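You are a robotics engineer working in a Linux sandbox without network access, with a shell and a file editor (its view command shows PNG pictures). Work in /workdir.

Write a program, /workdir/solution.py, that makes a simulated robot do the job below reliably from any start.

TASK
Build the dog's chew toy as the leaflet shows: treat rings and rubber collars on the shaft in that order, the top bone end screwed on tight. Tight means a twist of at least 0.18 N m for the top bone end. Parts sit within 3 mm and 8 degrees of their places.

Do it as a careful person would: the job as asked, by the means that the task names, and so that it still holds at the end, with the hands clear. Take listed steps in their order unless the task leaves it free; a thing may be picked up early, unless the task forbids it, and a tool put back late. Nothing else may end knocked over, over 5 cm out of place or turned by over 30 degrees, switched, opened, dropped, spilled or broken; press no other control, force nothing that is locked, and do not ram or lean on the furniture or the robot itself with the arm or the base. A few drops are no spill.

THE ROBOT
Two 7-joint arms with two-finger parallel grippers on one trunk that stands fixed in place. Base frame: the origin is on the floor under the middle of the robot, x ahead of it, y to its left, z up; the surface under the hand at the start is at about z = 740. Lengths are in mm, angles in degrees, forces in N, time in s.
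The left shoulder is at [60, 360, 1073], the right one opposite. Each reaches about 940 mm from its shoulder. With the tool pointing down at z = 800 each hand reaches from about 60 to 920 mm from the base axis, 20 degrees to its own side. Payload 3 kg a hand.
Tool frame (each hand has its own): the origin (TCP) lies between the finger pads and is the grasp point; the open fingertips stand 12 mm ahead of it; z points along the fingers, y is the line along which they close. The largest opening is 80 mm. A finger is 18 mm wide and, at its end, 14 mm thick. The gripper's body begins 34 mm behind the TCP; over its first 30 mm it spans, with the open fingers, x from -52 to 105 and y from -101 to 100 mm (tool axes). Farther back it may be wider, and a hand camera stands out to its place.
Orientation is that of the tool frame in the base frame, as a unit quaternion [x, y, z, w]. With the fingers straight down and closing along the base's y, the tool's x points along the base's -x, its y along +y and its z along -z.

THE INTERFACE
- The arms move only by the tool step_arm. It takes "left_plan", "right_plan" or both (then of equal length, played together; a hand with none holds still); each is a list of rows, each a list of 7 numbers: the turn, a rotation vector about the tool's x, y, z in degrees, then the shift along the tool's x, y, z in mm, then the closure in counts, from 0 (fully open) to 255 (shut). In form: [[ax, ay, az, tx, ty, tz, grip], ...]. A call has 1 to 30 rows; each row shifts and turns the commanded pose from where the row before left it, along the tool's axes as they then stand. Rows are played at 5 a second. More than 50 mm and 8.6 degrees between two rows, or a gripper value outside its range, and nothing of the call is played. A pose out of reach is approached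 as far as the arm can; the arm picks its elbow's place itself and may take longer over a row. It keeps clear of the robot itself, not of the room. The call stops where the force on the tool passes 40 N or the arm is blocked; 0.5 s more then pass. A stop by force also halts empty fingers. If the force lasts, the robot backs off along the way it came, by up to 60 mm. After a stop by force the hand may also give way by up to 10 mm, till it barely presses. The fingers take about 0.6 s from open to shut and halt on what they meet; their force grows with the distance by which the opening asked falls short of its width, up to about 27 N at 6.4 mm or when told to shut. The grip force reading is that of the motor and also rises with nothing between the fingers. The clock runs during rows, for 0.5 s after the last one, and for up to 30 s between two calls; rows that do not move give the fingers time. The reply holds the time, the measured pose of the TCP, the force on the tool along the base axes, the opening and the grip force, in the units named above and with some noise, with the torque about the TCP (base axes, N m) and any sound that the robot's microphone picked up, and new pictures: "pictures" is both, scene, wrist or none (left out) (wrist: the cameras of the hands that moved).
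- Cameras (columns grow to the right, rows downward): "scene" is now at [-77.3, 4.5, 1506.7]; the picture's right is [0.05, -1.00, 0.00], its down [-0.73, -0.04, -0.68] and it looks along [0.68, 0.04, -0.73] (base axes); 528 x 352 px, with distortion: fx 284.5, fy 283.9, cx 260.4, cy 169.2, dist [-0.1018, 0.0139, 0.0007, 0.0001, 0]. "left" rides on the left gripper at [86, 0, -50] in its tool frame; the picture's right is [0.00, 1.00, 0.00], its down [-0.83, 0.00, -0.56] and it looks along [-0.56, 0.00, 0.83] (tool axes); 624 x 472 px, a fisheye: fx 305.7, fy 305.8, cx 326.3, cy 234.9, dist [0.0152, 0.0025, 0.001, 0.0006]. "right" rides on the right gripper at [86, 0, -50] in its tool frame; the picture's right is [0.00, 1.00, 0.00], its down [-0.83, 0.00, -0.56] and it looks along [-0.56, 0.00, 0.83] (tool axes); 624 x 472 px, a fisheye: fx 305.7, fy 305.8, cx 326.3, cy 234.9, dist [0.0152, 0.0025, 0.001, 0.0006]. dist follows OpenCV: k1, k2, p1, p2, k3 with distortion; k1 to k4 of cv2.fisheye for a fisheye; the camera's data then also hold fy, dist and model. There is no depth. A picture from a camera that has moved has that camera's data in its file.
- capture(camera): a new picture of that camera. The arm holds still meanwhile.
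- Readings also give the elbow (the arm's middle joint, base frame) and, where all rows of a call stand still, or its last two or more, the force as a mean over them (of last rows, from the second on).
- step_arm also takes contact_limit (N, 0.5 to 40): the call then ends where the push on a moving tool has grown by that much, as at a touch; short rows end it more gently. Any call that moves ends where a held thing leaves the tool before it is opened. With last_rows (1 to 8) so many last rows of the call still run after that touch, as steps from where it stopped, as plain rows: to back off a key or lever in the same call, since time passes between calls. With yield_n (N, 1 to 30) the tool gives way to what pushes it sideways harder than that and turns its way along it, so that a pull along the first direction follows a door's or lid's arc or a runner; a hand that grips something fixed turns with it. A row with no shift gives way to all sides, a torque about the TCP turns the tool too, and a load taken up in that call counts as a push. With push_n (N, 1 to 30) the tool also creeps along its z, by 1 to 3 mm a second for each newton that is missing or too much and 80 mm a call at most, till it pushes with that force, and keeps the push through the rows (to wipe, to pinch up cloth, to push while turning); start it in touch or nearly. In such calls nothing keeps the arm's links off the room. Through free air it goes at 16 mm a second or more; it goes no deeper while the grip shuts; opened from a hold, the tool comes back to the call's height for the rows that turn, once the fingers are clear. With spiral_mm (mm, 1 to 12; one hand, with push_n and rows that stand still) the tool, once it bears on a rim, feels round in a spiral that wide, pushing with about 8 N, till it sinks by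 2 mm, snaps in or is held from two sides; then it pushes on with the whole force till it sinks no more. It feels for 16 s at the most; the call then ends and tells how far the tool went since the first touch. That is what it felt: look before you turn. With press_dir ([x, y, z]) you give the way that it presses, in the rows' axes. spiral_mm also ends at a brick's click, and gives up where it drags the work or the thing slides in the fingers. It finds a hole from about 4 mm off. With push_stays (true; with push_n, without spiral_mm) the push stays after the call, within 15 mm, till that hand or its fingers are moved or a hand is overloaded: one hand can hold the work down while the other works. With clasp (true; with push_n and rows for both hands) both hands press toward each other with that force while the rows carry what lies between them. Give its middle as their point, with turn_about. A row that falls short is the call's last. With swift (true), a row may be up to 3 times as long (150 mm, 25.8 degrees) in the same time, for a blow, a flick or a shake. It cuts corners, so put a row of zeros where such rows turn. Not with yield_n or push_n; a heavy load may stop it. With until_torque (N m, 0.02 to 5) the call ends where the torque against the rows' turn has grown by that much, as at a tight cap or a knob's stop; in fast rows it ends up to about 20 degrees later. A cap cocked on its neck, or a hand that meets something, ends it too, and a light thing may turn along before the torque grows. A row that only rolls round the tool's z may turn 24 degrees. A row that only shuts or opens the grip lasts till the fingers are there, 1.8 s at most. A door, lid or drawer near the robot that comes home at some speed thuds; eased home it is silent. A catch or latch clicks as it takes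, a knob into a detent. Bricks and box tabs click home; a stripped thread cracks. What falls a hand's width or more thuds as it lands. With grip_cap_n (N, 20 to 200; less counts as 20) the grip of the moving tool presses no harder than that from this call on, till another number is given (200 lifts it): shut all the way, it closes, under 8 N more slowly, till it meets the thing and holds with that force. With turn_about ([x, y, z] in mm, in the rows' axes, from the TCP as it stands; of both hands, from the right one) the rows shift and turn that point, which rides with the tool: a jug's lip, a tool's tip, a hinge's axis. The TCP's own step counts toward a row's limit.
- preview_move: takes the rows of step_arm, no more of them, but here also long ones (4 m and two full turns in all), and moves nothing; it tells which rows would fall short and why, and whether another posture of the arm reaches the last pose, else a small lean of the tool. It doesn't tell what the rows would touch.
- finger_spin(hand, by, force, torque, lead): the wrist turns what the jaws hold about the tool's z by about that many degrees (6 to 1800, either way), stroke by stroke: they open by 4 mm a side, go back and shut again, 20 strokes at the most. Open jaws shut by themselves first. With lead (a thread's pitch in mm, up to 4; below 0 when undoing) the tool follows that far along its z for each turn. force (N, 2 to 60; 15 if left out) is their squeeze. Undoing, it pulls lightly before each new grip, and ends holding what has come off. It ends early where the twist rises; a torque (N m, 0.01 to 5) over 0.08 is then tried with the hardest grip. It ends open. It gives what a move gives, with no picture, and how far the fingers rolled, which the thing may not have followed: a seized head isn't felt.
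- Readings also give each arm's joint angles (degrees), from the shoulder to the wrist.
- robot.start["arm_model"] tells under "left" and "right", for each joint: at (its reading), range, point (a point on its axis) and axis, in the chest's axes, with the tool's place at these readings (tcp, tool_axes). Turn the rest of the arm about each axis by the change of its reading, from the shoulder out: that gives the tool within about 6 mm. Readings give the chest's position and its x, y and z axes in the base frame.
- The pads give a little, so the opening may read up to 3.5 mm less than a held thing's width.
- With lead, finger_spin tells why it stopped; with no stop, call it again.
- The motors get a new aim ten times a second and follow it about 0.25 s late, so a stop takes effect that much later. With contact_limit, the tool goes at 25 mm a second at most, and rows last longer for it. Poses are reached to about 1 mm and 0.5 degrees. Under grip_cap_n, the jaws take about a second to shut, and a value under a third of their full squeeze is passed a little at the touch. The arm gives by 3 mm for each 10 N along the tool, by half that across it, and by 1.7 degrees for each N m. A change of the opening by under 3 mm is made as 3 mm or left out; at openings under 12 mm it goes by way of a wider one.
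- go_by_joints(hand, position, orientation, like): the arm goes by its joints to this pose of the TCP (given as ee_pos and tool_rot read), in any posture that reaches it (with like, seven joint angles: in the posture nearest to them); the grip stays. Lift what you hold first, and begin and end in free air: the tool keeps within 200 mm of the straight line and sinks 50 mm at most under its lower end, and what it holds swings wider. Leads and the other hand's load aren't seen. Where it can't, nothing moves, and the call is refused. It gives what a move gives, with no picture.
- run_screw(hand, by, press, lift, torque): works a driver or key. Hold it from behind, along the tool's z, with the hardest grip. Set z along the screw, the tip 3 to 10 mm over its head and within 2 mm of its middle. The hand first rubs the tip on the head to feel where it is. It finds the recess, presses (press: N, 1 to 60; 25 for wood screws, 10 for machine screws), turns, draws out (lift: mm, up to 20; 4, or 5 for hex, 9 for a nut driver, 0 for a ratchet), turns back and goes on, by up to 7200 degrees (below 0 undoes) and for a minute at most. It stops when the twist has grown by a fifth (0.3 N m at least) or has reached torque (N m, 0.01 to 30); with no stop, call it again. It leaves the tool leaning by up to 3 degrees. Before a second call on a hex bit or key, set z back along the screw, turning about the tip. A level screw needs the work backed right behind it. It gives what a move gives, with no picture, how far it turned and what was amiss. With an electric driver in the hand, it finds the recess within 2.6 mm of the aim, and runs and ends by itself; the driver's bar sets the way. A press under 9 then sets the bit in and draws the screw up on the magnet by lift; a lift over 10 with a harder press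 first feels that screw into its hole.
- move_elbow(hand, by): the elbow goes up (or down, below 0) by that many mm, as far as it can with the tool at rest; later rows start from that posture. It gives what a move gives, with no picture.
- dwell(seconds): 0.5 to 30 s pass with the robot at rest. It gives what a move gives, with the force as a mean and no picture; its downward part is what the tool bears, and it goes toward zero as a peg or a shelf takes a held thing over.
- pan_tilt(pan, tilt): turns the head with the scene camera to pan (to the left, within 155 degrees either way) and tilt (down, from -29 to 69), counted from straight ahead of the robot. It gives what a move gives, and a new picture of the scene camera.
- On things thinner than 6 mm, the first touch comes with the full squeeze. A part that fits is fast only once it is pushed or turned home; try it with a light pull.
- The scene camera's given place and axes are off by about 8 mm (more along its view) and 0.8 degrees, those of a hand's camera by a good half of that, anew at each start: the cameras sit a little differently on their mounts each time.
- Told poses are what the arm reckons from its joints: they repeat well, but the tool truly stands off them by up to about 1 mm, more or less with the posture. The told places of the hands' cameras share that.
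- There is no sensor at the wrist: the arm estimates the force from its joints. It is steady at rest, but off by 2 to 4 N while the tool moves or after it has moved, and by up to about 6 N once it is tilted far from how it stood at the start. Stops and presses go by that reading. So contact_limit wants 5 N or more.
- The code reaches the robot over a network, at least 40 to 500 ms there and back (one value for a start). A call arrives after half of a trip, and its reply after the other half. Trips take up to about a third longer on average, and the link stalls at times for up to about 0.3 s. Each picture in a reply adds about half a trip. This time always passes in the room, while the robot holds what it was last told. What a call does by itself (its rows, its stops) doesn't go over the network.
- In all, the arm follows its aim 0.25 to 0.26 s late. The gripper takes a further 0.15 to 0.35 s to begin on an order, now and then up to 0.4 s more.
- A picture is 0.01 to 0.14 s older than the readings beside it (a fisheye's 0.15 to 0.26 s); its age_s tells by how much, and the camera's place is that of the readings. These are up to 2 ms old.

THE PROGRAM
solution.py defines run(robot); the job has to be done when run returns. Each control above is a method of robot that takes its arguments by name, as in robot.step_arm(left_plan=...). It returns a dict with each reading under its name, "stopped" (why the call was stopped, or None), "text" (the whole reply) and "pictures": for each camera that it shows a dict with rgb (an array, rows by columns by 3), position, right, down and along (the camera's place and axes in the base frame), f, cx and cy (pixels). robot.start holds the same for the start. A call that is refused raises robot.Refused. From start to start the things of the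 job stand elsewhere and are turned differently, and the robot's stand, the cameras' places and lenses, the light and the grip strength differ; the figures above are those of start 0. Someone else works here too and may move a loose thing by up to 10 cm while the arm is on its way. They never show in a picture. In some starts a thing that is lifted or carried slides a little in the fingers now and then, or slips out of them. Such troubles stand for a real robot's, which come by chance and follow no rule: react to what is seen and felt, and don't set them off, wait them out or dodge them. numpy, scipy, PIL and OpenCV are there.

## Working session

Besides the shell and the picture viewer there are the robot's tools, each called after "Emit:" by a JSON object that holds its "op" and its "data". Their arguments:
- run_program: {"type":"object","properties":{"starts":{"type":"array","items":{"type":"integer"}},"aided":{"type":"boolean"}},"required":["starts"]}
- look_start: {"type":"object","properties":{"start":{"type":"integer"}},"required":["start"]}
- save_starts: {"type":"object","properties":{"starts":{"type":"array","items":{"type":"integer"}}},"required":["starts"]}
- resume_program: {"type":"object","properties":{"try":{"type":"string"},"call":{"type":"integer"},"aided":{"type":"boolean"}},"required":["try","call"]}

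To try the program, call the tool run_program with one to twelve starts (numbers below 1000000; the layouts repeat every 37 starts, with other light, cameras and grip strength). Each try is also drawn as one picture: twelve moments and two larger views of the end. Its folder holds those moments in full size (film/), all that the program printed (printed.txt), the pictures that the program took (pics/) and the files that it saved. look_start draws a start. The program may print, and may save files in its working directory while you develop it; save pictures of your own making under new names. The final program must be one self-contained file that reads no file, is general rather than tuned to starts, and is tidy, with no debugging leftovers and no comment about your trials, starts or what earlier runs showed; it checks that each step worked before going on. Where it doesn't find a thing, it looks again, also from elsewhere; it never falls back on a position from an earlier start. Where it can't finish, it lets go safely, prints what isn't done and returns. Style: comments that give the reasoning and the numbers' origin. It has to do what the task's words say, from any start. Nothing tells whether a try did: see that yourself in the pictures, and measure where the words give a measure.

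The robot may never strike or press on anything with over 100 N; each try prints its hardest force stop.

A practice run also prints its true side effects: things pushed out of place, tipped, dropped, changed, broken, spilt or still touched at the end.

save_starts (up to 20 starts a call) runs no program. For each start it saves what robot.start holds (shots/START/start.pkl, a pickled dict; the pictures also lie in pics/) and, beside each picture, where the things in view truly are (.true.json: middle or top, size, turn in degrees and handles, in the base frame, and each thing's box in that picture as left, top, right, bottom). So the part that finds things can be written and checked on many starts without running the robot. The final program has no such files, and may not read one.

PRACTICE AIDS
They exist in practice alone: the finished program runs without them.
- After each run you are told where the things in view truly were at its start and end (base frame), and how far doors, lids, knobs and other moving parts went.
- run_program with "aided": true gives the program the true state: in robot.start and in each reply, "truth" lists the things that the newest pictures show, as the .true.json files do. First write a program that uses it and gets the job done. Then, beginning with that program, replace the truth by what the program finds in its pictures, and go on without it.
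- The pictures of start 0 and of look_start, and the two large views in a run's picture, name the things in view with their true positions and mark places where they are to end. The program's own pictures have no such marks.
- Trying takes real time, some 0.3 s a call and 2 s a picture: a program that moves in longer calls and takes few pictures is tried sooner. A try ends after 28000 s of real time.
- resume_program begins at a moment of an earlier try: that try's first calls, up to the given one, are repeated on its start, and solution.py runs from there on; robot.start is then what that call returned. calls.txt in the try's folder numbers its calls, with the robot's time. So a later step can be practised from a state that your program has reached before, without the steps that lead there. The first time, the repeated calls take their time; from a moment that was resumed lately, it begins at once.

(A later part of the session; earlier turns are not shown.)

```bash
cd /workdir; cat src/c_find.py
```

```text
# ---------------------------------------------------------------- finding things

CELL = 2.0      # mm per pixel of the plan views below, which span all that the arms reach
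PLAN = grid(np.arange(300, 1000, CELL), np.arange(-640, 640, CELL)).reshape(350, -1, 3)


def tones(rgb):
    """Colour as log(R/G), log(G/B) and log(brightness): light and colour cast only shift these."""
    log = np.log(np.asarray(rgb) + 10.0)
    return np.stack([log[..., 0] - log[..., 1], log[..., 1] - log[..., 2], log.max(-1)], axis=-1)


def likeness(tone, colour):
    """0 to 1. Strong colours vary more with shade and gloss than pale ones."""
    spread = 0.06 + 0.17 * np.hypot(*colour[:2])
    return np.exp(-0.5 * (((tone - colour) / [spread, spread, 0.35]) ** 2).sum(-1))


def plan_views(views, z):
    """The pictures' tones, less the board's, laid onto the level plane at z, and where each shows it."""
    points = PLAN + z * UP
    return [((tones(view.colours(points)) - view.mount.white).astype(np.float32), view.shows(points)) for view in views]


def find_white(views):
    """The board's tone in one camera's pictures. Whatever the light, the slate is the less red of
    the two large areas in them; the other is the wooden table."""
    points = PLAN + BOARD * UP
    tone = np.concatenate([tones(view.colours(points))[view.shows(points)] for view in views])
    return np.median(tone[tone[:, 0] < np.percentile(tone[:, 0], [8, 80]).mean()], axis=0)


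def find_board(views):
    """The pose of the board's top, or None: the largest area that is grey and dark in most pictures."""
    votes = sum(2.0 * (seen & (abs(tone[..., :2]) < 0.14).all(-1) & (tone[..., 2] < 0.6)) - seen
                for tone, seen in plan_views(views, BOARD))
    mask = cv2.morphologyEx((votes > 0).astype(np.uint8), cv2.MORPH_OPEN, np.ones((9, 9)))
    count, labels, stats, _ = cv2.connectedComponentsWithStats(mask)
    if count < 2:
        return None
    mask = labels == 1 + np.argmax(stats[1:, cv2.CC_STAT_AREA])
    middle, size, angle = cv2.minAreaRect(PLAN[mask][:, :2].astype(np.float32))
    return upright([*middle, BOARD], wrap(angle, 90)) if abs(np.sort(size) - BOARD_SIZE).max() < 45 else None


def margin_on(board, points):
    """How far points lie inside the board's rim."""
    return (BOARD_SIZE / 2 - abs(board.into(points)[..., :2])).min(-1)


def before_leaflet(board):
    """The part of the plan in which things may lie. The leaflet, with its drawings of them, stands behind."""
    return board.into(PLAN)[..., 0] < BOARD_SIZE[0] / 2 + 45


def stencils(kind):
    """Filters that answer 1 on the kind's plan shape in its own colour and 0 on an even area."""
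    span = np.arange(-64, 65, CELL)
    points = grid(span, span, [13]).reshape(len(span), -1, 3)
    if kind.circles:
        r = np.hypot(points[..., 0], points[..., 1])
        face, hole = (r > 8) & (r < kind.width / 2 - 4), r < 4.5
        around = (r > kind.width / 2 + 3) & (r < kind.width / 2 + 9)
        return {0: face / face.sum() - 0.4 * hole / hole.sum() - 0.6 * around / around.sum()}
    result = {}
    for yaw in range(0, 180, 10):
        d = distance_to(BONE, upright([0, 0, 0], yaw).into(points))
        face, around = d < -3, (d > 7) & (d < 17)
        result[yaw] = face / face.sum() - around / around.sum()
    return result


def candidates(key, plans, allowed):
    """Likely places (x, y, yaw) of a kind, best first, from plan views made at its height."""
    kind = KINDS[key]
    filters = stencils(kind)
    total, count = np.zeros((len(filters), *allowed.shape), np.float32), 0.5
    for tone, seen in plans:
        like = (likeness(tone, kind.colour) * seen).astype(np.float32)
        clear = cv2.erode(seen.astype(np.uint8), np.ones((13, 13)))
        count = count + clear
        for layer, stencil in zip(total, filters.values()):
            # The views may disagree by a few mm, so each lends its best answer nearby.
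            answer = np.maximum(cv2.filter2D(like, -1, stencil.astype(np.float32)), 0)
            layer += clear * (answer + cv2.dilate(answer, np.ones((5, 5)))) / 2
    score = total.max(axis=0) / count * allowed
    found = []
    while score.max() > 0.07 and len(found) < 5:
        i, j = np.unravel_index(score.argmax(), score.shape)
        found.append((*PLAN[i, j, :2], list(filters)[total[:, i, j].argmax()], score[i, j]))
        score[np.linalg.norm(PLAN - PLAN[i, j], axis=-1) < (30 if kind.circles else 45)] = 0
    return found


def align_cameras(views, mounts):
    """A first correction of the mounts: each collar has to be at one place in all pictures."""
    keys = [key for key, kind in KINDS.items() if kind.solids is COLLAR]
    z = BOARD + COLLAR[0][3]
    places, sightings = np.zeros((len(keys), 2)), []
    for view, (tone, seen) in zip(views, plan_views(views, z)):
        for k, key in enumerate(keys):
            for x, y, _, score in candidates(key, [(tone, seen)], seen)[:1]:
                if score > 0.25:
                    places[k] = x, y
                    sightings.append((k, view, view.pixels(np.array([x, y, z]))))

    def misfit(v):
        errors = v[places.size:].reshape(-1, 6)
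        for mount, e in zip(mounts, errors):
            mount.shift, mount.twist = 5 * e[:3], 0.4 * e[3:]       # about as far off as told
        off = [view.pixels(np.array([*v[2 * k:2 * k + 2], z])) - px for k, view, px in sightings]
        return np.concatenate([np.ravel(off) / 1.5, 0.5 * errors.ravel()])

    misfit(least_squares(misfit, np.r_[places.ravel(), np.zeros(6 * len(mounts))], loss="soft_l1").x)


# How far a pose may give in a fit: x, y, z and the turns about them.
LYING = np.array([6, 6, 0.02, 0.01, 0.01, 10])
TILTED = np.array([6, 6, 2, 6, 6, 10])


def around(reach, zs=(0,)):
    """Level shifts as far as reach, at each of these heights."""
    span = np.arange(-reach, reach + 1, 2)
    return grid(span, span, zs)


def spun(key, pose):
    """The pose, and for a bone end also its turns about its axis, nearest first."""
    yaws = [0] if KINDS[key].circles else sorted(np.arange(-90, 90, 7.5), key=abs)
    return [pose @ upright([0, 0, 0], yaw) for yaw in yaws]


def find_resting(key, x, y, yaw, views, board, others):
    """The thing near x, y. Mostly it lies flat on the board; one that has fallen may lie on the
    table or on another part, lean on something, or stand on edge."""
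    margin = margin_on(board, [x, y, BOARD])
    floors = [z for z, possible in ((BOARD, margin > -10), (TABLE, margin < 0)) if possible]
    flat = max((search(key, [upright([x, y, z], yaw)], around(10), views, LYING, others) for z in floors),
               key=lambda thing: thing.quality)
    if flat.quality > 0.72 or margin < -120:        # so far from the board it has nothing to lean on
        return flat
    poses = []
    for lean in [0 * UP, *(tilt * way for tilt in (14, 28, 45, 90) for way in circle(12))]:
        thing = Thing(key, upright([x, y, 0], yaw))
        thing.pose = thing.pose.turned(thing.pose.rot @ lean, thing.pose.out(thing.height / 2 * UP))
        poses.append(thing.pose.shifted((BOARD - thing.rim(0, thing.height)[:, 2].min()) * UP))
    odd = search(key, poses, around(10, (TABLE - BOARD, 0, 3, 9, 15)), views, TILTED, others)
    odd.flat = False
    return odd if odd.quality > flat.quality + 0.1 else flat


def colour_match(thing, views, others=()):
    """How much the face that is turned to a camera has the kind's colour, in the two best views."""
    radius, height = (13, thing.height) if thing.kind.circles else (32, BONE[0][3])
    spots = radius * circle(16) + height * UP
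    spots = spots[distance_to(thing.kind.solids, spots) < 0.3]
    matches = [0.0, 0.0]
    for view in views:
        face = thing.pose.out(spots * [1, 1, thing.pose.into(view.eye.pos)[2] > 0])
        seen = face[view.shows(face) & in_sight(face, view, [o for o in others if o is not thing])]
        if len(seen):
            tone = np.median(tones(view.colours(seen)), axis=0) - view.mount.white
            matches.append(likeness(np.r_[tone[:2], thing.kind.colour[2]], thing.kind.colour))
    return sorted(matches)[-min(2, len(views))]


def is_there(thing, views, others, least=0.42):
    """A fit on bare board or wood reaches 0.35, on a dark collar in dim light only 0.5. A collar's
    colour is like nothing else, so a rough match will do for it."""
    return thing.quality > least and colour_match(thing, views, others) > (0.02 if thing.kind.solids is COLLAR else 0.1)


def find_loose(key, count, views, plans, board, taken):
    """Up to count things of a kind that lie about, away from those that are taken."""
    found = []
    for x, y, yaw, _ in candidates(key, plans, before_leaflet(board)):
        others = [*taken, *found]
        if sum(t.quality > 0.6 for t in found) < count and all(np.hypot(*(t.pose.pos[:2] - (x, y))) > 28 for t in others):
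            thing = find_resting(key, x, y, yaw, views, board, others)
            if is_there(thing, views, others):
                found.append(thing)
    return sorted(found, key=lambda thing: -thing.quality)[:count]


def stack_on(shaft, count):
    """The first parts of the order as they sit on the shaft."""
    return [Thing(key, shaft.pose @ upright(z * UP)) for key, z in zip(ORDER[:count], SEATS)]


def shaft_places(count, views, board):
    """Where the shaft may stand: under the uppermost of count parts on it, under the part that
    comes next, or where a bone end lies."""
    parts = stack_on(Thing("shaft", upright([0, 0, BOARD])), count + 1)
    marks = [(part.key, part.pose.pos[2] + part.height) for part in parts[count - 1:]] if count else []
    if count == len(ORDER):
        marks.append(("top", BOARD + SEAT + 20))
    allowed = before_leaflet(board) & (margin_on(board, PLAN) > -120)
    for key, z in [*marks, ("shaft", BOARD + 13)]:
        for x, y, yaw, _ in candidates(key, plan_views(views, z), allowed)[:3]:
            yield upright([x, y, BOARD if margin_on(board, [x, y, BOARD]) > -5 else TABLE], yaw)


def shaft_at(pose, count, views):
    """Fits the shaft with count parts on it near a pose. The loose top resembles its bone end, so
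    the quality rests mostly on what stands over that: the stem or the uppermost part."""
    shaft = search("shaft", spun("shaft", pose), around(6), views, LYING, stack_on(Thing("shaft", pose), count))
    parts = stack_on(shaft, count)
    if count:
        following = shaft.quality > 0.3 and find_on_shaft(shaft, count, views)
        parts += [following] if following else []
        fit([shaft], views, LYING, parts)
        fit(parts[-1:], views, LYING / 6, [shaft], (3, 2.5, 2.5))
        upper = parts[-1].quality * is_there(parts[-1], views, [])
    else:
        stem = Thing("stem", shaft.pose)
        fit([stem], views, LYING / 6, [Thing("top", shaft.pose)], (3, 2.5, 2.5))
        upper = stem.quality
    shaft.quality = min(shaft.quality, 0.3 * shaft.quality + 0.7 * upper)
    return shaft


def find_shaft(count, views, board, last):
    """The upright shaft, or None. It is tried first where it was last seen."""
    tries = []
    for pose in chain([last.pose] if last else [], shaft_places(count, views, board)):
        tries.append(shaft_at(pose, count, views))
        if tries[-1].quality > 0.65:
            break
    return max((shaft for shaft in tries if shaft.quality > 0.45), key=lambda shaft: shaft.quality, default=None)


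def find_on_shaft(shaft, count, views):
    """The part that follows count others, if it is on the shaft: on its seat, or caught higher up."""
    key, seat = (*ORDER, "top")[count], SEATS[count]
    part = search(key, spun(key, shaft.pose @ upright(seat * UP)), grid(zs=np.arange(0, TIP + 3 - seat, 1.5)),
                  views, [1, 1, 1.5, 1, 1, 8], [shaft, *stack_on(shaft, count)], favour=0.15)
    part.flat = False
    on_axis = np.hypot(*shaft.pose.into(part.pose.pos)[:2]) < 4
    return part if on_axis and part.quality > 0.47 and is_there(part, views, [shaft]) else None


def is_seated(part, shaft, count):
    """Whether the part lies on the count others, within the 3 mm and 8 degrees that are allowed."""
    return np.linalg.norm(shaft.pose.into(part.pose.pos) - SEATS[count] * UP) < 3 and part.pose.tilt < 8


def shows_hole(top, view):
    """Whether the top lies upside down: its threaded hole is a dark spot, 10 mm wide, on the cream."""
    middle, ring = (view.colours(top.pose.out(radius * circle(12) + top.height * UP)).mean() for radius in (2, 10))
    return middle < 0.6 * ring


def find_fallen(views, board):
    """The toy if it lies on its side, or None: roughly by the row of its collars, then by its outline."""
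    plans = plan_views(views, BOARD + 30)
    allowed = before_leaflet(board) & (margin_on(board, PLAN) > -150)
    spots = {}
    for key, z in zip(ORDER[1::2], SEATS[1::2]):
        like = sum(likeness(tone, KINDS[key].colour) * seen for tone, seen in plans) * allowed
        spots[z + COLLAR[0][3] / 2] = PLAN.reshape(-1, 3)[cv2.GaussianBlur(like, (0, 0), 4).argmax()]
    axis, foot = np.polyfit(list(spots), list(spots.values()), 1)
    lying = upright(foot + (BOARD + 22) * UP, np.degrees(np.arctan2(axis[1], axis[0])))
    poses = [pose for dip in (0, 8, -8) for pose in spun("toy", lying @ Pose(0 * UP, turn([0, 90 + dip, 0])))]
    toy = search("toy", poses, around(10, (-12, -6, 0, 6)), views, TILTED)
    toy.flat = False
    return toy if toy.quality > 0.5 else None
```

```bash
cd /workdir; cat src/d_arm.py src/e_plan.py
```

```text
# ---------------------------------------------------------------- the arms

TRAVEL = BOARD + TIP + 60       # at this height a hand and its load pass over the toy
POSTURE = [-21, -25, 0, 145, 0, 60, -21]    # the joints at the parking place, with the elbow straight up


class Setback(Exception):
    """A step went wrong in a way that a new look and another go may mend."""


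class Askew(Setback):
    """The load has slid in the hand and has to be taken anew; all else is as it was."""


class Link:
    """The robot and its latest readings."""

    def __init__(self, robot):
        self.robot, self.readings = robot, robot.start

    def step(self, **arguments):
        self.readings = self.robot.step_arm(**arguments)
        return self.readings["stopped"]


class Arm:
    def __init__(self, link, name):
        self.link, self.name = link, name
        self.side = 1 if name == "left" else -1
        model = link.readings["arm_model"][name]
        self.shoulder = np.add(link.readings["chest position"], model["point"][0])
        self.mount = Mount(self.pose.into(link.readings["pictures"][name]["position"]))
        self.home = tool_pose([420, 500 * self.side, 1030], 0)      # out of the other arm's way
        self.opening = self.gap
        self.load = None        # the thing in the hand
        self.hold = None        # and its pose in the tool frame
        self.hold_known = True  # false once it has slid too far to be made out
        self.source = None      # where it was picked up
        self.refused = set()    # grips, with their things, that the joints turned out not to allow

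    def reading(self, name):
        return self.link.readings[f"{self.name}_{name}"]

    @property
    def pose(self):
        return Pose(np.array(self.reading("ee_pos")), Rotation.from_quat(self.reading("tool_rot")).as_matrix())

    @property
    def gap(self):
        return self.reading("finger_gap")

    def look(self):
        picture = self.link.robot.capture(camera=self.name)["pictures"][self.name]
        return View(picture, self.pose, self.gap, self.mount)

    # The arm's build, from arm_model: the last joint sits 207 mm behind the TCP and 88 mm beside
    # the wrist, and the wrist gets 719 mm from the shoulder.

    def wrist(self, tool):
        joint = tool.out([0, 0, -207])
        inward = tool.into(self.shoulder) * [1, 1, 0]
        return joint + 88 * tool.rot @ unit(inward)

    def stretch(self, tool):
        return np.linalg.norm(self.wrist(tool) - self.shoulder)

    def reaches(self, tool):
        return self.stretch(tool) < 709 and abs(self.winding(tool)) < 150

    def bearing(self, point):
        return np.degrees(np.arctan2(point[1] - self.shoulder[1], point[0] - self.shoulder[0]))

    def winding(self, tool):
        """The hand's yaw from the middle of the last joint's range, which runs 164 degrees each way."""
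        return wrap(tool.yaw - self.bearing(tool.pos) + 45 * self.side)

    def wound(self, tool, least):
        """The pose as it is or half a turn on, so that its winding is within 180 degrees over least."""
        return tool if 0 <= self.winding(tool) - least < 180 else tool.turned(180 * UP, tool.pos)

    def path(self, start, goal, step):
        """Poses along a straight line; the hand turns the way round that its last joint allows."""
        spin = (self.winding(goal) - self.winding(start)) + (self.bearing(goal.pos) - self.bearing(start.pos))
        rest = turn_of(start.rot.T @ turn(-spin * UP) @ goal.rot)
        count = int(max(np.linalg.norm(goal.pos - start.pos) / step,
                        (abs(spin) + np.linalg.norm(rest)) / (step / 5))) + 1
        return [Pose(start.pos + t * (goal.pos - start.pos), turn(t * spin * UP) @ start.rot @ turn(t * rest))
                for t in np.arange(1, count + 1) / count]

    def rows(self, poses):
        grip = float(np.clip(255 * (1 - self.opening / 80), 0, 255))
        steps = [a.inverse() @ b for a, b in zip([self.pose, *poses], poses)]
        return [[*turn_of(s.rot).tolist(), *s.pos.tolist(), grip] for s in steps]

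    def play(self, poses, **options):
        """Runs through the poses and lets the arm settle. Returns why it was stopped, or None."""
        rows = self.rows([*poses, poses[-1]])
        for k in range(0, len(rows), 30):
            stopped = self.link.step(**{f"{self.name}_plan": rows[k:k + 30]}, **options)
            if self.load and not self.holds():
                name, self.load = self.load.kind.name, None
                raise Setback(f"the {name} is no longer between the fingers")
            if stopped:
                return stopped
        return None

    def holds(self):
        """Empty jaws either shut or, at a collar's opening, read no force; a collar gives 2 N or more."""
        width = self.load.kind.width
        return 0.5 * width < self.gap < width + 8 and self.reading("grip_force") > 1

    def feel_to(self, goal, step=4, limit=6):
        """A slow move that ends at a touch. Returns whether it did."""
        return bool(self.play(self.path(self.pose, goal, step), contact_limit=limit))

    def go(self, goal, tolerance=2.5, step=40):
        """Rows count from the commanded pose, which the arm may miss, so the rest is made up."""
        for _ in range(4):
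            stopped = self.play(self.path(self.pose, goal, step))
            if stopped:
                raise Setback(f"the {self.name} arm was stopped: {stopped}")
            miss = goal.inverse() @ self.pose
            if np.linalg.norm(miss.pos) < tolerance and np.linalg.norm(turn_of(miss.rot)) < 1:
                return
        if np.linalg.norm(miss.pos) > tolerance + 3:
            raise Setback(f"the {self.name} arm falls short of its goal")

    def waypoints(self, goal):
        """Straight up, across over everything, straight down. A leaning hand that spins at arm's
        length would swing its wrist out of reach, so it then spins nearer to the shoulder."""
        up = [self.pose.at_height(TRAVEL)] if self.pose.pos[2] < TRAVEL - 4 else []
        across = [goal.at_height(TRAVEL)] if goal.pos[2] < TRAVEL else []
        ends = [*up, self.pose][0], [*across, goal][0]
        detour = []
        if max(self.stretch(pose) for pose in self.path(*ends, 100)) > max(709, *map(self.stretch, ends)) + 3:
            for pose in ends:
                outward = (pose.pos - self.shoulder) * [1, 1, 0]
                detour.append(pose.shifted(min(0, 620 - np.linalg.norm(outward)) * unit(outward)))
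        return [*up, *detour, *across, goal]

    def travel(self, goal):
        for pose in self.waypoints(goal):
            self.go(pose, step=25 if self.load else 40)

    def can_travel(self, goal):
        stops = [self.pose, *self.waypoints(goal)]
        poses = [pose for a, b in zip(stops, stops[1:]) for pose in self.path(a, b, 200)]
        reply = self.link.robot.preview_move(**{f"{self.name}_plan": self.rows(poses)})
        return f"{self.name} hand would fall short" not in reply

    @property
    def twisted(self):
        """Going to and fro, the shoulder's first and third joints creep against each other, till
        the elbow sinks and the arm sweeps the table."""
        return abs(self.reading("joint angles")[2]) > 40

    def park(self):
        """Takes the hand out of the way, and there untwists the arm."""
        if np.linalg.norm(self.pose.pos - self.home.pos) > 20:
            self.travel(self.home)
        if self.twisted:
            self.link.readings = self.link.robot.go_by_joints(
                hand=self.name, position=self.reading("ee_pos"), orientation=self.reading("tool_rot"), like=POSTURE)

    def sink_to(self, goal):
        """Comes down on a pose exactly. The joints stick at small steps from rest, but keep one
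        offset while they move one way, so the last millimetres go in stages that each correct it."""
        for above in (9, 6, 3, 0):
            stage = goal.shifted(above * UP)
            if self.play(self.path(self.pose, stage, 15)) or above < 9 and self.pose.pos[2] > stage.pos[2] + 2.5:
                raise Setback(f"something is in the way of the {self.name} hand")

    def set_fingers(self, opening):
        """The jaws may overshoot on rubber, which stops the call; the same order then settles them."""
        self.opening = opening
        for _ in range(3):
            if not self.link.step(**{f"{self.name}_plan": self.rows([self.pose] * 5)}):
                return

    def grasp(self, kind):
        """After a long run the jaws may come to rest deep in rubber, so they close on it from near by."""
        for _ in range(3):
            if kind.squeeze:
                self.set_fingers(kind.width + 3)
            self.set_fingers(kind.squeeze)
            if self.gap > kind.squeeze - 0.5 and self.reading("grip_force") > 1:
                return

    def release(self):
        width, self.load = self.load.kind.width, None
        self.set_fingers(width + 16)

    def pinch_lobe(self, tool):
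        """Comes in along the fingers and shuts them on a lobe of a bone end that the other hand holds."""
        self.go(tool @ upright([0, 0, -40]))
        self.feel_to(tool, step=5, limit=7)
        self.set_fingers(0)
        if abs(self.gap - 39) > 4:
            raise Setback("the fingers missed the bone end's lobe")

    def withdraw(self):
        """Lets go of what the other hand holds too, and draws back along the fingers."""
        self.load = None
        self.set_fingers(max(self.gap + 14, 62))
        self.go(self.pose @ upright([0, 0, -70]), step=20)

    @property
    def carried(self):
        """The load's pose."""
        return self.pose @ self.hold

    @property
    def square(self):
        """Whether the load sits so that the hand, fingers down, can put it on the shaft."""
        return self.hold_known and self.hold.tilt < 8 and abs(self.hold.pos[0]) < 8

    def placing(self, pos, yaw_by=0.0):
        """The tool pose that has the load's underside level and at pos."""
        load = self.carried
        level = np.cross(load.rot[:, 2], UP)
        level *= load.tilt / max(np.linalg.norm(level), 1e-9)
        return self.pose.turned(level, load.pos).turned(yaw_by * UP, load.pos).shifted(pos - load.pos)

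    def twist(self, degrees, **options):
        """Turns the hand clockwise, seen from above, about the load's axis."""
        start, axis = self.pose, self.carried.pos
        count = int(degrees / 8) + 1
        stopped = self.play([start.turned(-degrees * k / count * UP, axis) for k in range(1, count + 1)], **options)
        if stopped:
            raise Setback(f"the {self.name} hand was stopped in turning: {stopped}")

    def set_down(self, z):
        """Levels the load, lowers it till it is borne, with its underside at about z, and lets go."""
        if self.carried.tilt > 3:
            self.go(self.placing(self.carried.pos), step=10)
        thing, tool = self.load, self.pose.shifted((z - self.carried.pos[2]) * UP)
        if self.pose.pos[2] < tool.pos[2] + 6 or not self.feel_to(tool.shifted(4 * UP)):
            self.feel_to(tool.shifted(-1.5 * UP), step=1.2, limit=5)
        thing.pose = upright([*self.carried.pos[:2], z], self.carried.yaw)
        self.release()
        self.go(self.pose.shifted(45 * UP), step=20)


# ---------------------------------------------------------------- planning

@cache
def hand_points(gap):
    """Points all over the hand's surface, closer together than the shaft is thick."""
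    points = []
    for low, high in hand_boxes(gap):
        box = grid(*(np.linspace(a, b, int((b - a) / 9) + 2) for a, b in zip(low, high)))
        points.append(box[(np.isclose(box, low) | np.isclose(box, high)).any(axis=1)])
    return np.concatenate(points)


def clearance(arm, tool, gap, things, board):
    """The room left round the hand, the wrist and the forearm.

    Hands come straight down, so where the lowest pose is clear the way to it is clear too.
    """
    hand = tool.out(hand_points(gap))
    if (hand[:, 2] < np.where(margin_on(board, hand) > -3, BOARD, TABLE) + 0.5).any():
        return 0.0
    wrist = arm.wrist(tool)
    forearm = unit(arm.shoulder - wrist)
    across = unit(np.cross(tool.rot[:, 2], forearm))
    balls = np.array([*(tool.out([0, 0, -z]) for z in (145, 175, 210, 245)),
                      *(wrist + a * forearm + b * across for a in (0, 50, 100, 160) for b in (-70, 0, 70))])
    points = np.r_[hand, balls]
    radii = np.r_[np.zeros(len(hand)), np.full(len(balls), 50.0)]
    # The leaflet and its twin stand 20 mm or more behind the board and lean back by 22 degrees.
    wall = BOARD_SIZE[0] / 2 + 20 + np.minimum(0.4 * (points[:, 2] - TABLE), 70)
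    least = (wall - board.into(points)[:, 0] - radii).min()
    for thing in things:
        top = thing.pose.pos[2] + thing.height
        near = (points[:, 2] - radii < top + 30) & (np.hypot(*(points - thing.pose.pos)[:, :2].T) - radii < 80)
        if near.any():
            room = (distance_to(thing.kind.solids, thing.pose.into(points[near])) - radii[near]).min()
            least = min(least, room - 5 * (top > BOARD + 30))       # a touch would topple the toy
    return least


@dataclass(frozen=True, eq=False)
class Grip:
    pose: Pose          # of the tool, in the thing's frame
    gap: float          # on the way in; 0 for shut fingertips pressed on top of the thing
    cost: float         # 0 for a square grip, along the thing's axis


@cache
def grips(key):
    """Ways to take hold of a kind. Leaning ones reach farther and get past the shaft."""
    kind, found = KINDS[key], []
    gap = kind.width + 14
    if key == "toy":        # lying down, by its second ring
        return [Grip(tool_pose((SEATS[2] + 4.5) * UP, yaw, 90), gap + 8, 0) for yaw in range(0, 360, 5)]
    # The fingertips, 12 mm ahead of the TCP, stay 1.5 mm over whatever is under the gripped piece.
    floor, height, yaws, rolls = 0, 13.5, range(0, 360, 10), (0,)
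    if key == "top":        # across the waist, and high enough to clear the collar under it later
        height, yaws, rolls = 18.5, (0, 180), (0, -5, 5, -10, 10)
    if key == "shaft":      # by its thread, which stands out even from the full stack
        floor = TIP - 11
    for lean in (0, 10, 16, 22, 28, 33, -10, -18, -26, -34):
        for roll in rolls:
            tilt = tool_pose([0, 0, 0], 0, lean) @ Pose(np.zeros(3), turn([roll, 0, 0]))
            tips = hand_points(gap)[hand_points(gap)[:, 2] > 0]
            z = max(height, floor + 1.5 - tilt.out(tips)[:, 2].min())
            cost = 30 * bool(lean or roll) + abs(lean) + 10 * (lean < 0)
            found += [Grip(upright(z * UP, yaw) @ tilt, gap, cost) for yaw in yaws]
    for lean in (60, 90, -60, -90) if kind.circles else ():      # for a disc that stands on edge
        found += [Grip(tool_pose(kind.solids[0][3] / 2 * UP, yaw, lean), gap, 50) for yaw in yaws]
    for lean in (0, 10, 16, 22, 28) if key != "shaft" else ():
        tilt = tool_pose([0, 0, 0], 0, lean)
        press = tilt.shifted(-tilt.out([9 * bool(lean), 0, 12]))
        found += [Grip(upright(kind.solids[0][3] * UP, yaw) @ press, 0, 55 + lean) for yaw in range(0, 360, 20)]
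    return found


def best_grip(arm, thing, others, board, limit=150, presses=False):
    """The cheapest clear grip within the arm's reach and under the limit, as (cost, grip), or None."""
    options = []
    for grip in grips(thing.key):
        if grip.cost < limit and (grip.gap or presses and thing.flat) and (thing, grip) not in arm.refused:
            tool = thing.pose @ grip.pose
            if tool.tilt < 36 and arm.reaches(tool):
                slope = np.degrees(np.arcsin(abs(tool.rot[2, 1])))       # of the line along which the jaws close
                options.append((grip.cost + 3 * slope + 0.03 * abs(wrap(tool.yaw - arm.bearing(tool.pos))), grip, tool))
    best = None
    for cost, grip, tool in sorted(options, key=lambda option: option[0]):
        if cost >= limit:
            break
        room = clearance(arm, tool, grip.gap, others, board)
        cost += 1.5 * max(0, 12 - room) + 10 * max(0, 5 - room)
        if room > 2 and cost < limit:
            limit, best = cost, (cost, grip)
    return best


def easy_to_take(thing, takers, others, board):
    """Whether a taker can grip the thing squarely, even if it ends up a little farther off."""
    return any(best_grip(arm, Thing(thing.key, thing.pose.shifted(12 * unit(thing.pose.pos - arm.shoulder) * [1, 1, 0])),
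                         others, board, limit=8) for arm in takers)


def free_spots(arm, thing, grip, takers, others, board):
    """Poses on the board, best first, in which the arm can set a thing down for a taker."""
    spots = board.out(grid(range(-115, 100, 20), range(-270, 271, 20)))

    def cost(spot):
        crowding = sum(max(0, (150 if t.key == "shaft" else 90) - np.hypot(*(t.pose.pos - spot)[:2])) for t in others)
        return 6 * crowding + np.linalg.norm(spot - thing.pose.pos)

    leaning_back = grip.pose.rot[2, 0] > 0.05
    for spot in sorted(spots, key=cost):
        if any(distance_to(t.kind.solids, t.pose.into(spot + 8 * UP)) < (60 if thing.key == "top" else 40) for t in others):
            continue
        for aside in (0, 30, -30, 60, -60, 90, -90):
            placed = Thing(thing.key, upright(spot, arm.bearing(spot) + aside + 180 * leaning_back - grip.pose.yaw))
            tool = placed.pose @ grip.pose
            if arm.reaches(tool.shifted(10 * unit(spot - arm.shoulder))) and clearance(arm, tool, grip.gap, others, board) > 10:
                if easy_to_take(placed, takers, others, board):
                    yield placed.pose
                break


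def slides(arm, thing, grip, others, board):
    """The thing at each place, nearest first, to which the arm can slide it in a straight line."""
    rim, ways = thing.rim(8), circle(16)
    side = 1 if thing.pose.pos[2] > BOARD - 6 else -1       # of the board's rim, which it has to keep off
    least = min(40, side * margin_on(board, thing.pose.pos))
    for distance in range(15, 181, 15):
        still_open = []
        for way in ways:
            moved = Thing(thing.key, thing.pose.shifted(distance * way))
            tool = moved.pose @ grip.pose
            if (arm.reaches(tool) and side * margin_on(board, moved.pose.pos) > least
                    and all(distance_to(t.kind.solids, t.pose.into(rim + distance * way)).min() > 6 for t in others)
                    and clearance(arm, tool, grip.gap, others, board) > 2):
                still_open.append(way)
                yield moved
        ways = still_open


def drag_goal(arm, thing, grip, arms, others, board):
    """The nearest place to drag a thing to from which it can be gripped, squarely if possible,
    even if it ends up 10 mm off."""
    places = list(slides(arm, thing, grip, others, board))
    for limit in (8, 55):
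        for moved in places:
            if all(any(best_grip(a, Thing(thing.key, moved.pose.shifted(off)), others, board, limit) for a in arms)
                   for off in 10 * circle(4)):
                return moved
    return None


def station(arm, shaft, board):
    """The hand's pose over the shaft, or None if out of reach. The camera should see both lobes
    of the bone end, and the dark board behind the tip."""
    options = []
    for aside in range(-90, 91, 10):
        yaw = arm.bearing(shaft.pose.pos) + aside
        behind = upright(shaft.pose.pos, yaw).out([125, 0, 0])
        cost = (0.1 * abs(aside) + 10 * np.cos(np.radians(yaw - shaft.pose.yaw)) ** 2
                + 0.5 * np.clip(20 - margin_on(board, behind), 0, 60))
        options.append((cost, yaw))
    for _, yaw in sorted(options):
        low = tool_pose(shaft.pose.out((TIP - 30) * UP), yaw)
        if arm.reaches(low) and arm.reaches(low.shifted(155 * UP)) and clearance(arm, low, 66, [], board) > 3:
            return low.shifted(90 * UP)
    return None
```

```bash
cd /workdir; sed -n 1,330p src/f_job.py
```

```text
# ---------------------------------------------------------------- the job

EASY = 72               # a grip that costs more is cramped enough to move the toy out of its way
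NUDGES = (0, 0, 1.3, -1.3, 2.4, -2.4)   # further goes at the tip, along the line of sight, where aim is worst
STARTING_ANGLE = 27.0   # the top is tight this far past four turns, so the two ends then line up
# Twists as read. The reading is off by up to 0.2 N m, so the least leaves the 0.18 that is asked for.
TWIST_AIM, TWIST_LEAST = 0.7, 0.42
TURN_LEAST = 7.0        # once home, the top resists with 0.03 N m or more for each further degree
HOVER = 15.0            # the toy is carried this high: clear of the board even if it slides a little
PATIENCE = 8            # setbacks in a row after which the job is given up


class Job:
    def __init__(self, robot):
        self.link = Link(robot)
        self.arms = [Arm(self.link, name) for name in ("right", "left")]
        self.board = self.shaft = None
        self.place = None       # where the shaft stood at first
        self.loose = []
        self.count = 0          # rings and collars on their seats
        self.top = None         # the top bone end, once it is on the shaft
        self.snug = None        # its angle to the lower end when it came home
        self.twist = None       # the twist with which it was then tightened
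        self.done = False

    @property
    def stack(self):
        return stack_on(self.shaft, self.count)

    def other(self, arm):
        return self.arms[arm is self.arms[0]]

    def besides(self, thing, shaft=None):
        """Everything on the table but this thing."""
        shaft = shaft or self.shaft
        toy = [shaft, *stack_on(shaft, self.count)] if thing.key != "shaft" else []
        return [t for t in self.loose if t is not thing] + toy

    def takers(self, shaft=None):
        """The arms that can work over the shaft."""
        return [arm for arm in self.arms if station(arm, shaft or self.shaft, self.board)]

    def bring(self, arm, pose):
        self.other(arm).park()
        arm.travel(pose)

    # ------------------------------------------------------------ looking

    def survey(self, attempt):
        """Pictures of the board from three sides with each hand; later attempts stand elsewhere."""
        views = []
        dx, dy, dz = ((0, 0, 0), (-70, 60, 60), (30, -50, 30))[attempt]
        for arm in self.arms:
            for x, y, yaw, lean in ((690, 110, 60, 0), (680, 270, -90, 0), (600, 200, 0, 8)):
                self.bring(arm, tool_pose([x + dx, (y + dy) * arm.side, 1005 + dz], yaw * arm.side, lean))
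                views.append(arm.look())
        return views

    def locate(self, views):
        """Finds the shaft, what is on it, and the parts still lying about. True if that is all."""
        shaft = find_shaft(self.count, views, self.board, self.shaft)
        if not shaft:
            return False
        self.shaft, self.loose = shaft, []
        held = [arm.load.key for arm in self.arms if arm.load]
        part = find_on_shaft(shaft, self.count, views)
        while self.count < len(ORDER) and part and is_seated(part, shaft, self.count):
            self.count += 1
            part = find_on_shaft(shaft, self.count, views)
        if self.count == len(ORDER):
            self.top = part
            if not (part and is_seated(part, shaft, self.count)):
                self.snug = self.twist = None
        elif part:
            self.loose.append(part)
        wanted = [*ORDER, "top"][self.count + bool(part):]
        plans = plan_views(views, BOARD + 12)
        complete = True
        for key in dict.fromkeys(wanted):
            number = wanted.count(key) - held.count(key)
            found = find_loose(key, number, views, plans, self.board, [shaft, *self.stack, *self.loose])
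            self.loose += found
            complete &= len(found) == number
        return complete

    def look_around(self, first):
        last = self.shaft
        for attempt in range(first, first + 3):
            views = self.survey(attempt % 3)
            if self.board is None:
                self.calibrate(views)
            if self.board is not None and self.locate(views):
                return
        if self.shaft is last:
            fallen = self.top and find_fallen(views, self.board)
            if fallen:
                self.raise_toy(fallen)
            raise Setback("the shaft is not to be seen standing on its board")

    def calibrate(self, views):
        """Corrects the cameras' mounts so that all pictures agree on where the parts lie."""
        mounts = [arm.mount for arm in self.arms]
        for mount in mounts:
            mount.white = find_white([view for view in views if view.mount is mount])
        board = find_board(views)
        if board is None:
            return
        align_cameras(views, mounts)
        self.board = find_board(views) or board
        self.locate(views)
        things = [t for t in (self.shaft, *self.loose) if t and t.flat]
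        if things:
            fit(things, views, LYING, self.loose, (4, 3, 2.5, 2.5, 2.5), mounts)

    def confirm(self, thing, view, others, slack=None):
        """Corrects a thing's pose from close by. Returns how far its rim was off."""
        slack = slack or (LYING if thing.flat else TILTED / 3)
        seen = search(thing.key, spun(thing.key, thing.pose), around(16), [view], slack, others)
        if not is_there(seen, [view], others, 0.42 if thing.pose.tilt < 50 else 0.33):     # on edge, little of it shows
            raise Setback(f"the {thing.kind.name} is not where it was")
        off = np.linalg.norm(seen.rim(0) - thing.rim(0), axis=1).max()
        thing.pose = seen.pose
        return off

    def confirm_hold(self, arm, view):
        """Corrects the load's pose in the hand. It may have slid along the fingers, and also have
        swung between them; one picture tells that less exactly, so it counts only where it is clear."""
        key, tool = arm.load.key, view.tool
        others = self.stack if arm.load is self.shaft else []
        yaws = [0] if arm.load.kind.circles else [0, 5, -5, 10, -10]     # the play of a waist between the fingers
        slid = search(key, [arm.carried @ upright([0, 0, 0], yaw) for yaw in yaws],
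                      grid(zs=range(-3, 16)) @ tool.rot.T, [view], [0.7] * 3 + [2] * 3, others)
        swings = [arm.carried.turned(angle * tool.rot[:, 1], tool.pos) for angle in sorted(range(-48, 49, 6), key=abs)]
        swung = search(key, swings, grid(range(-16, 17, 2), zs=range(-6, 17, 2)) @ tool.rot.T, [view], [3] * 3 + [6] * 3, others)
        seen = swung if swung.quality > slid.quality + 0.08 else slid
        arm.hold_known = seen.quality > 0.42
        if arm.hold_known:
            arm.hold = tool.inverse() @ seen.pose
        arm.load.pose = arm.carried

    def check_hold(self, arm, view):
        self.confirm_hold(arm, view)
        if not arm.square:
            raise Askew(f"the {arm.load.kind.name} has slid in the hand")

    # ------------------------------------------------------------ picking up and setting down

    def choose(self, thing, shaft, limit=150):
        """The cheapest way to get at a thing with the shaft standing so, as (cost, arm, grip), or None."""
        takers, options = self.takers(shaft), []
        for arm in self.arms if takers else ():
            found = best_grip(arm, thing, self.besides(thing, shaft), self.board, limit, presses=True)
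            if found:
                cost, grip = found
                handover = arm not in takers and not grip.cost
                options.append((cost + 30 * handover + 0.002 * abs(thing.pose.pos[1] - arm.shoulder[1]), arm, grip))
        return min(options, key=lambda option: option[0], default=None)

    def approach(self, arm, thing, grip):
        """Goes over a thing and has two close looks at it, as someone may be moving it. False if
        the grip has to be chosen anew."""
        self.other(arm).park()
        if arm.twisted:
            arm.park()
        if not arm.can_travel(thing.pose @ grip.pose):
            arm.refused.add((thing, grip))
            return False
        arm.opening = grip.gap or 50
        others = self.besides(thing) + self.stack
        for move, above in ((arm.travel, 70), (arm.go, 30)):
            move((thing.pose @ grip.pose).shifted(above * UP))
            if self.confirm(thing, arm.look(), others) > 5:
                return False
        return True

    def take(self, arm, thing, grip):
        tool = thing.pose @ grip.pose
        if arm.feel_to(tool.shifted(10 * UP), limit=7):
            raise Setback(f"the fingers met something on the way down to the {thing.kind.name}")
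        arm.sink_to(tool)
        arm.grasp(thing.kind)
        # The jaws bring the thing to their middle, and turn a bone end square to them.
        hold = arm.pose.inverse() @ thing.pose
        middle = hold.out((thing.height - 5) * UP)
        if thing.key == "top":
            hold = hold.turned(-wrap(hold.yaw, 180) * UP, middle)
        arm.load, arm.hold, arm.hold_known = thing, hold.shifted([0, -middle[1], 0]), True
        arm.source = upright(thing.pose.pos, thing.pose.yaw)
        if not arm.holds() or arm.gap > thing.kind.width + 3:
            arm.release()
            raise Setback(f"the fingers missed the {thing.kind.name}")
        self.loose = [t for t in self.loose if t is not thing]

    def set_aside(self, arm):
        """Lays the load on the board, where an arm that reaches the shaft can take it squarely.
        Failing that, it goes back where it came from."""
        thing = arm.load
        lean = np.degrees(np.arctan2(*-arm.hold.rot[::2, 2]))
        if abs(lean) > 35:      # no hand leans so far near the board; let go aslant, it falls flat
            arm.hold = tool_pose(17 * UP, 0, np.clip(lean, -28, 28)).inverse()
        grip = Grip(arm.hold.inverse(), thing.kind.width + 16, 0)
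        self.other(arm).park()
        spots = free_spots(arm, thing, grip, self.takers() or self.arms, self.besides(thing), self.board)
        for spot in chain(islice(spots, 20), [arm.source]):
            if arm.can_travel(spot @ grip.pose):
                arm.travel((spot @ grip.pose).shifted(35 * UP))
                arm.set_down(spot.pos[2])
                thing.flat = True
                self.loose.append(thing)
                return
        raise Setback(f"there is no room to set the {thing.kind.name} down")

    def drag(self, arm, thing, grip):
        """Draws a part that no grip gets at over the board: rubber pads hold better than slate."""
        goal = drag_goal(arm, thing, grip, self.arms, self.besides(thing), self.board)
        if goal is None:
            arm.refused.add((thing, grip))
            return
        tool = thing.pose @ grip.pose
        arm.set_fingers(0)
        arm.go(tool.shifted(8 * UP))
        arm.feel_to(tool.shifted(-2 * UP), step=1.2, limit=5)
        start = arm.pose
        arm.play(arm.path(start, start.shifted(goal.pose.pos - thing.pose.pos), 6), push_n=5,
                 press_dir=(-UP @ start.rot).tolist())
        thing.pose = thing.pose.shifted((arm.pose.pos - start.pos) * [1, 1, 0])
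        arm.go(arm.pose.shifted(45 * UP))

    def tip_over(self, thing):
        """Lays a part that stands on its narrow side flat, with a push at its upper edge."""
        middle = thing.pose.out(thing.height / 2 * UP)
        edge = thing.rim(0, thing.height)[:, 2].max()
        for arm, way in product(self.arms, (1, -1)):
            over = tool_pose([*middle[:2], edge + 4], arm.bearing(middle))      # fingertips 8 mm under the edge
            start, end = (over.shifted(d * way * thing.pose.rot[:, 2] * [1, 1, 0]) for d in (-38, 5))
            if all(arm.reaches(p) and clearance(arm, p, 0, self.besides(thing), self.board) > 3 for p in (start, end)):
                arm.set_fingers(0)
                self.bring(arm, start)
                arm.feel_to(end)
                return

    def carry_toy(self, arm, goal):
        """Moves the toy slowly and low over the board, so that it stays upright if it slips."""
        lift = (HOVER + SEAT * (arm.load is self.top)) * UP
        arm.go(arm.placing(arm.carried.at_height(BOARD).pos + lift), tolerance=1.5, step=10)
        arm.go(arm.placing(goal.pos + lift, goal.yaw - self.shaft.pose.yaw), tolerance=1.5, step=10)
        self.shaft.pose = goal

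    def stand_toy(self, arm, z):
        """Sets the toy down upright, however it hangs by now, with the held piece's underside at z."""
        self.confirm_hold(arm, arm.look())
        arm.set_down(z)

    def move_toy(self, thing, cost):
        """Takes the shaft by its tip to where it is not in the way of a thing that now costs this
        much to get at. False if that is no help."""
        others = [t for t in self.loose if t is not thing]
        unhindered = [best_grip(arm, thing, others, self.board, presses=True) for arm in self.arms]
        limit = max(min((found[0] for found in unhindered if found), default=cost) + 8, 45)
        if limit > cost - 8:
            return False
        for arm in sorted(self.arms, key=lambda arm: abs(arm.shoulder[1] - self.shaft.pose.pos[1])):
            found = best_grip(arm, self.shaft, self.loose, self.board)
            goal = found and next((moved for moved in slides(arm, self.shaft, found[1], self.loose, self.board)
                                   if self.choose(thing, moved, limit)), None)
            if goal and self.approach(arm, self.shaft, found[1]):
                self.take(arm, self.shaft, found[1])
                self.carry_toy(arm, goal.pose.at_height(BOARD))
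                self.stand_toy(arm, BOARD)
                return True
        return False

    def fetch(self, key):
        """Returns an arm that reaches the shaft and holds such a part squarely. A part that has to
        be taken at a lean, or by the other arm, is first put where that can be done."""
        for _ in range(12):
            for arm in self.arms:
                if arm.load:
                    if arm.load.key == key and arm.square and arm in self.takers():
                        return arm
                    self.set_aside(arm)
            things = [t for t in self.loose if t.key == key]
            if not things:
                raise Setback(f"no {KINDS[key].name} is to be seen")
            # Of two alike, the one nearer the shaft goes first: the stack will grow beside it.
            thing = min(things, key=lambda t: np.hypot(*(t.pose.pos - self.shaft.pose.pos)[:2]))
            cost, arm, grip = self.choose(thing, self.shaft) or (np.inf, None, None)
            if cost > EASY and self.move_toy(thing, cost):
                continue
            if not arm:
                if thing.pose.tilt > 50:
                    self.tip_over(thing)
                break
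            if self.approach(arm, thing, grip):
                (self.take if grip.gap else self.drag)(arm, thing, grip)
        raise Setback(f"no hand gets at the {KINDS[key].name}")

    # ------------------------------------------------------------ rings and collars

    def over_shaft(self, arm):
        over = station(arm, self.shaft, self.board)
        if over is None:
            raise Setback("the shaft is out of reach")
        return over

    def aim(self, arm, over, nudge):
        """Looks at the load and the shaft in one picture, so that the camera's errors cancel.
        Returns the point on the tip to aim for."""
        self.bring(arm, over)
        view = arm.look()
        self.check_hold(arm, view)
        self.confirm(self.shaft, view, [*self.stack, arm.load])
        return self.shaft.pose.out(TIP * UP) + nudge * over.rot[:, 0]

    def thread(self, arm):
        """Puts the ring or collar in the hand on the shaft."""
        name = arm.load.kind.name
        for nudge in NUDGES:
            over = self.over_shaft(arm)
            tip = self.aim(arm, over, nudge)
            arm.sink_to(arm.placing(tip + 4 * UP))
            if not arm.feel_to(arm.placing(tip - 5 * UP), step=1.5, limit=5):
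                # On to its seat, or till the palm, 34 mm behind the TCP, is 5 mm from the tip.
                low = arm.placing(self.shaft.pose.out((SEATS[self.count] + 2) * UP))
                arm.feel_to(low.at_height(max(low.pos[2], tip[2] - 29)), step=3, limit=6)
                if arm.carried.pos[2] < tip[2] - 4.5:      # resting on the tip, it seems up to 3 mm lower
                    break
        else:
```

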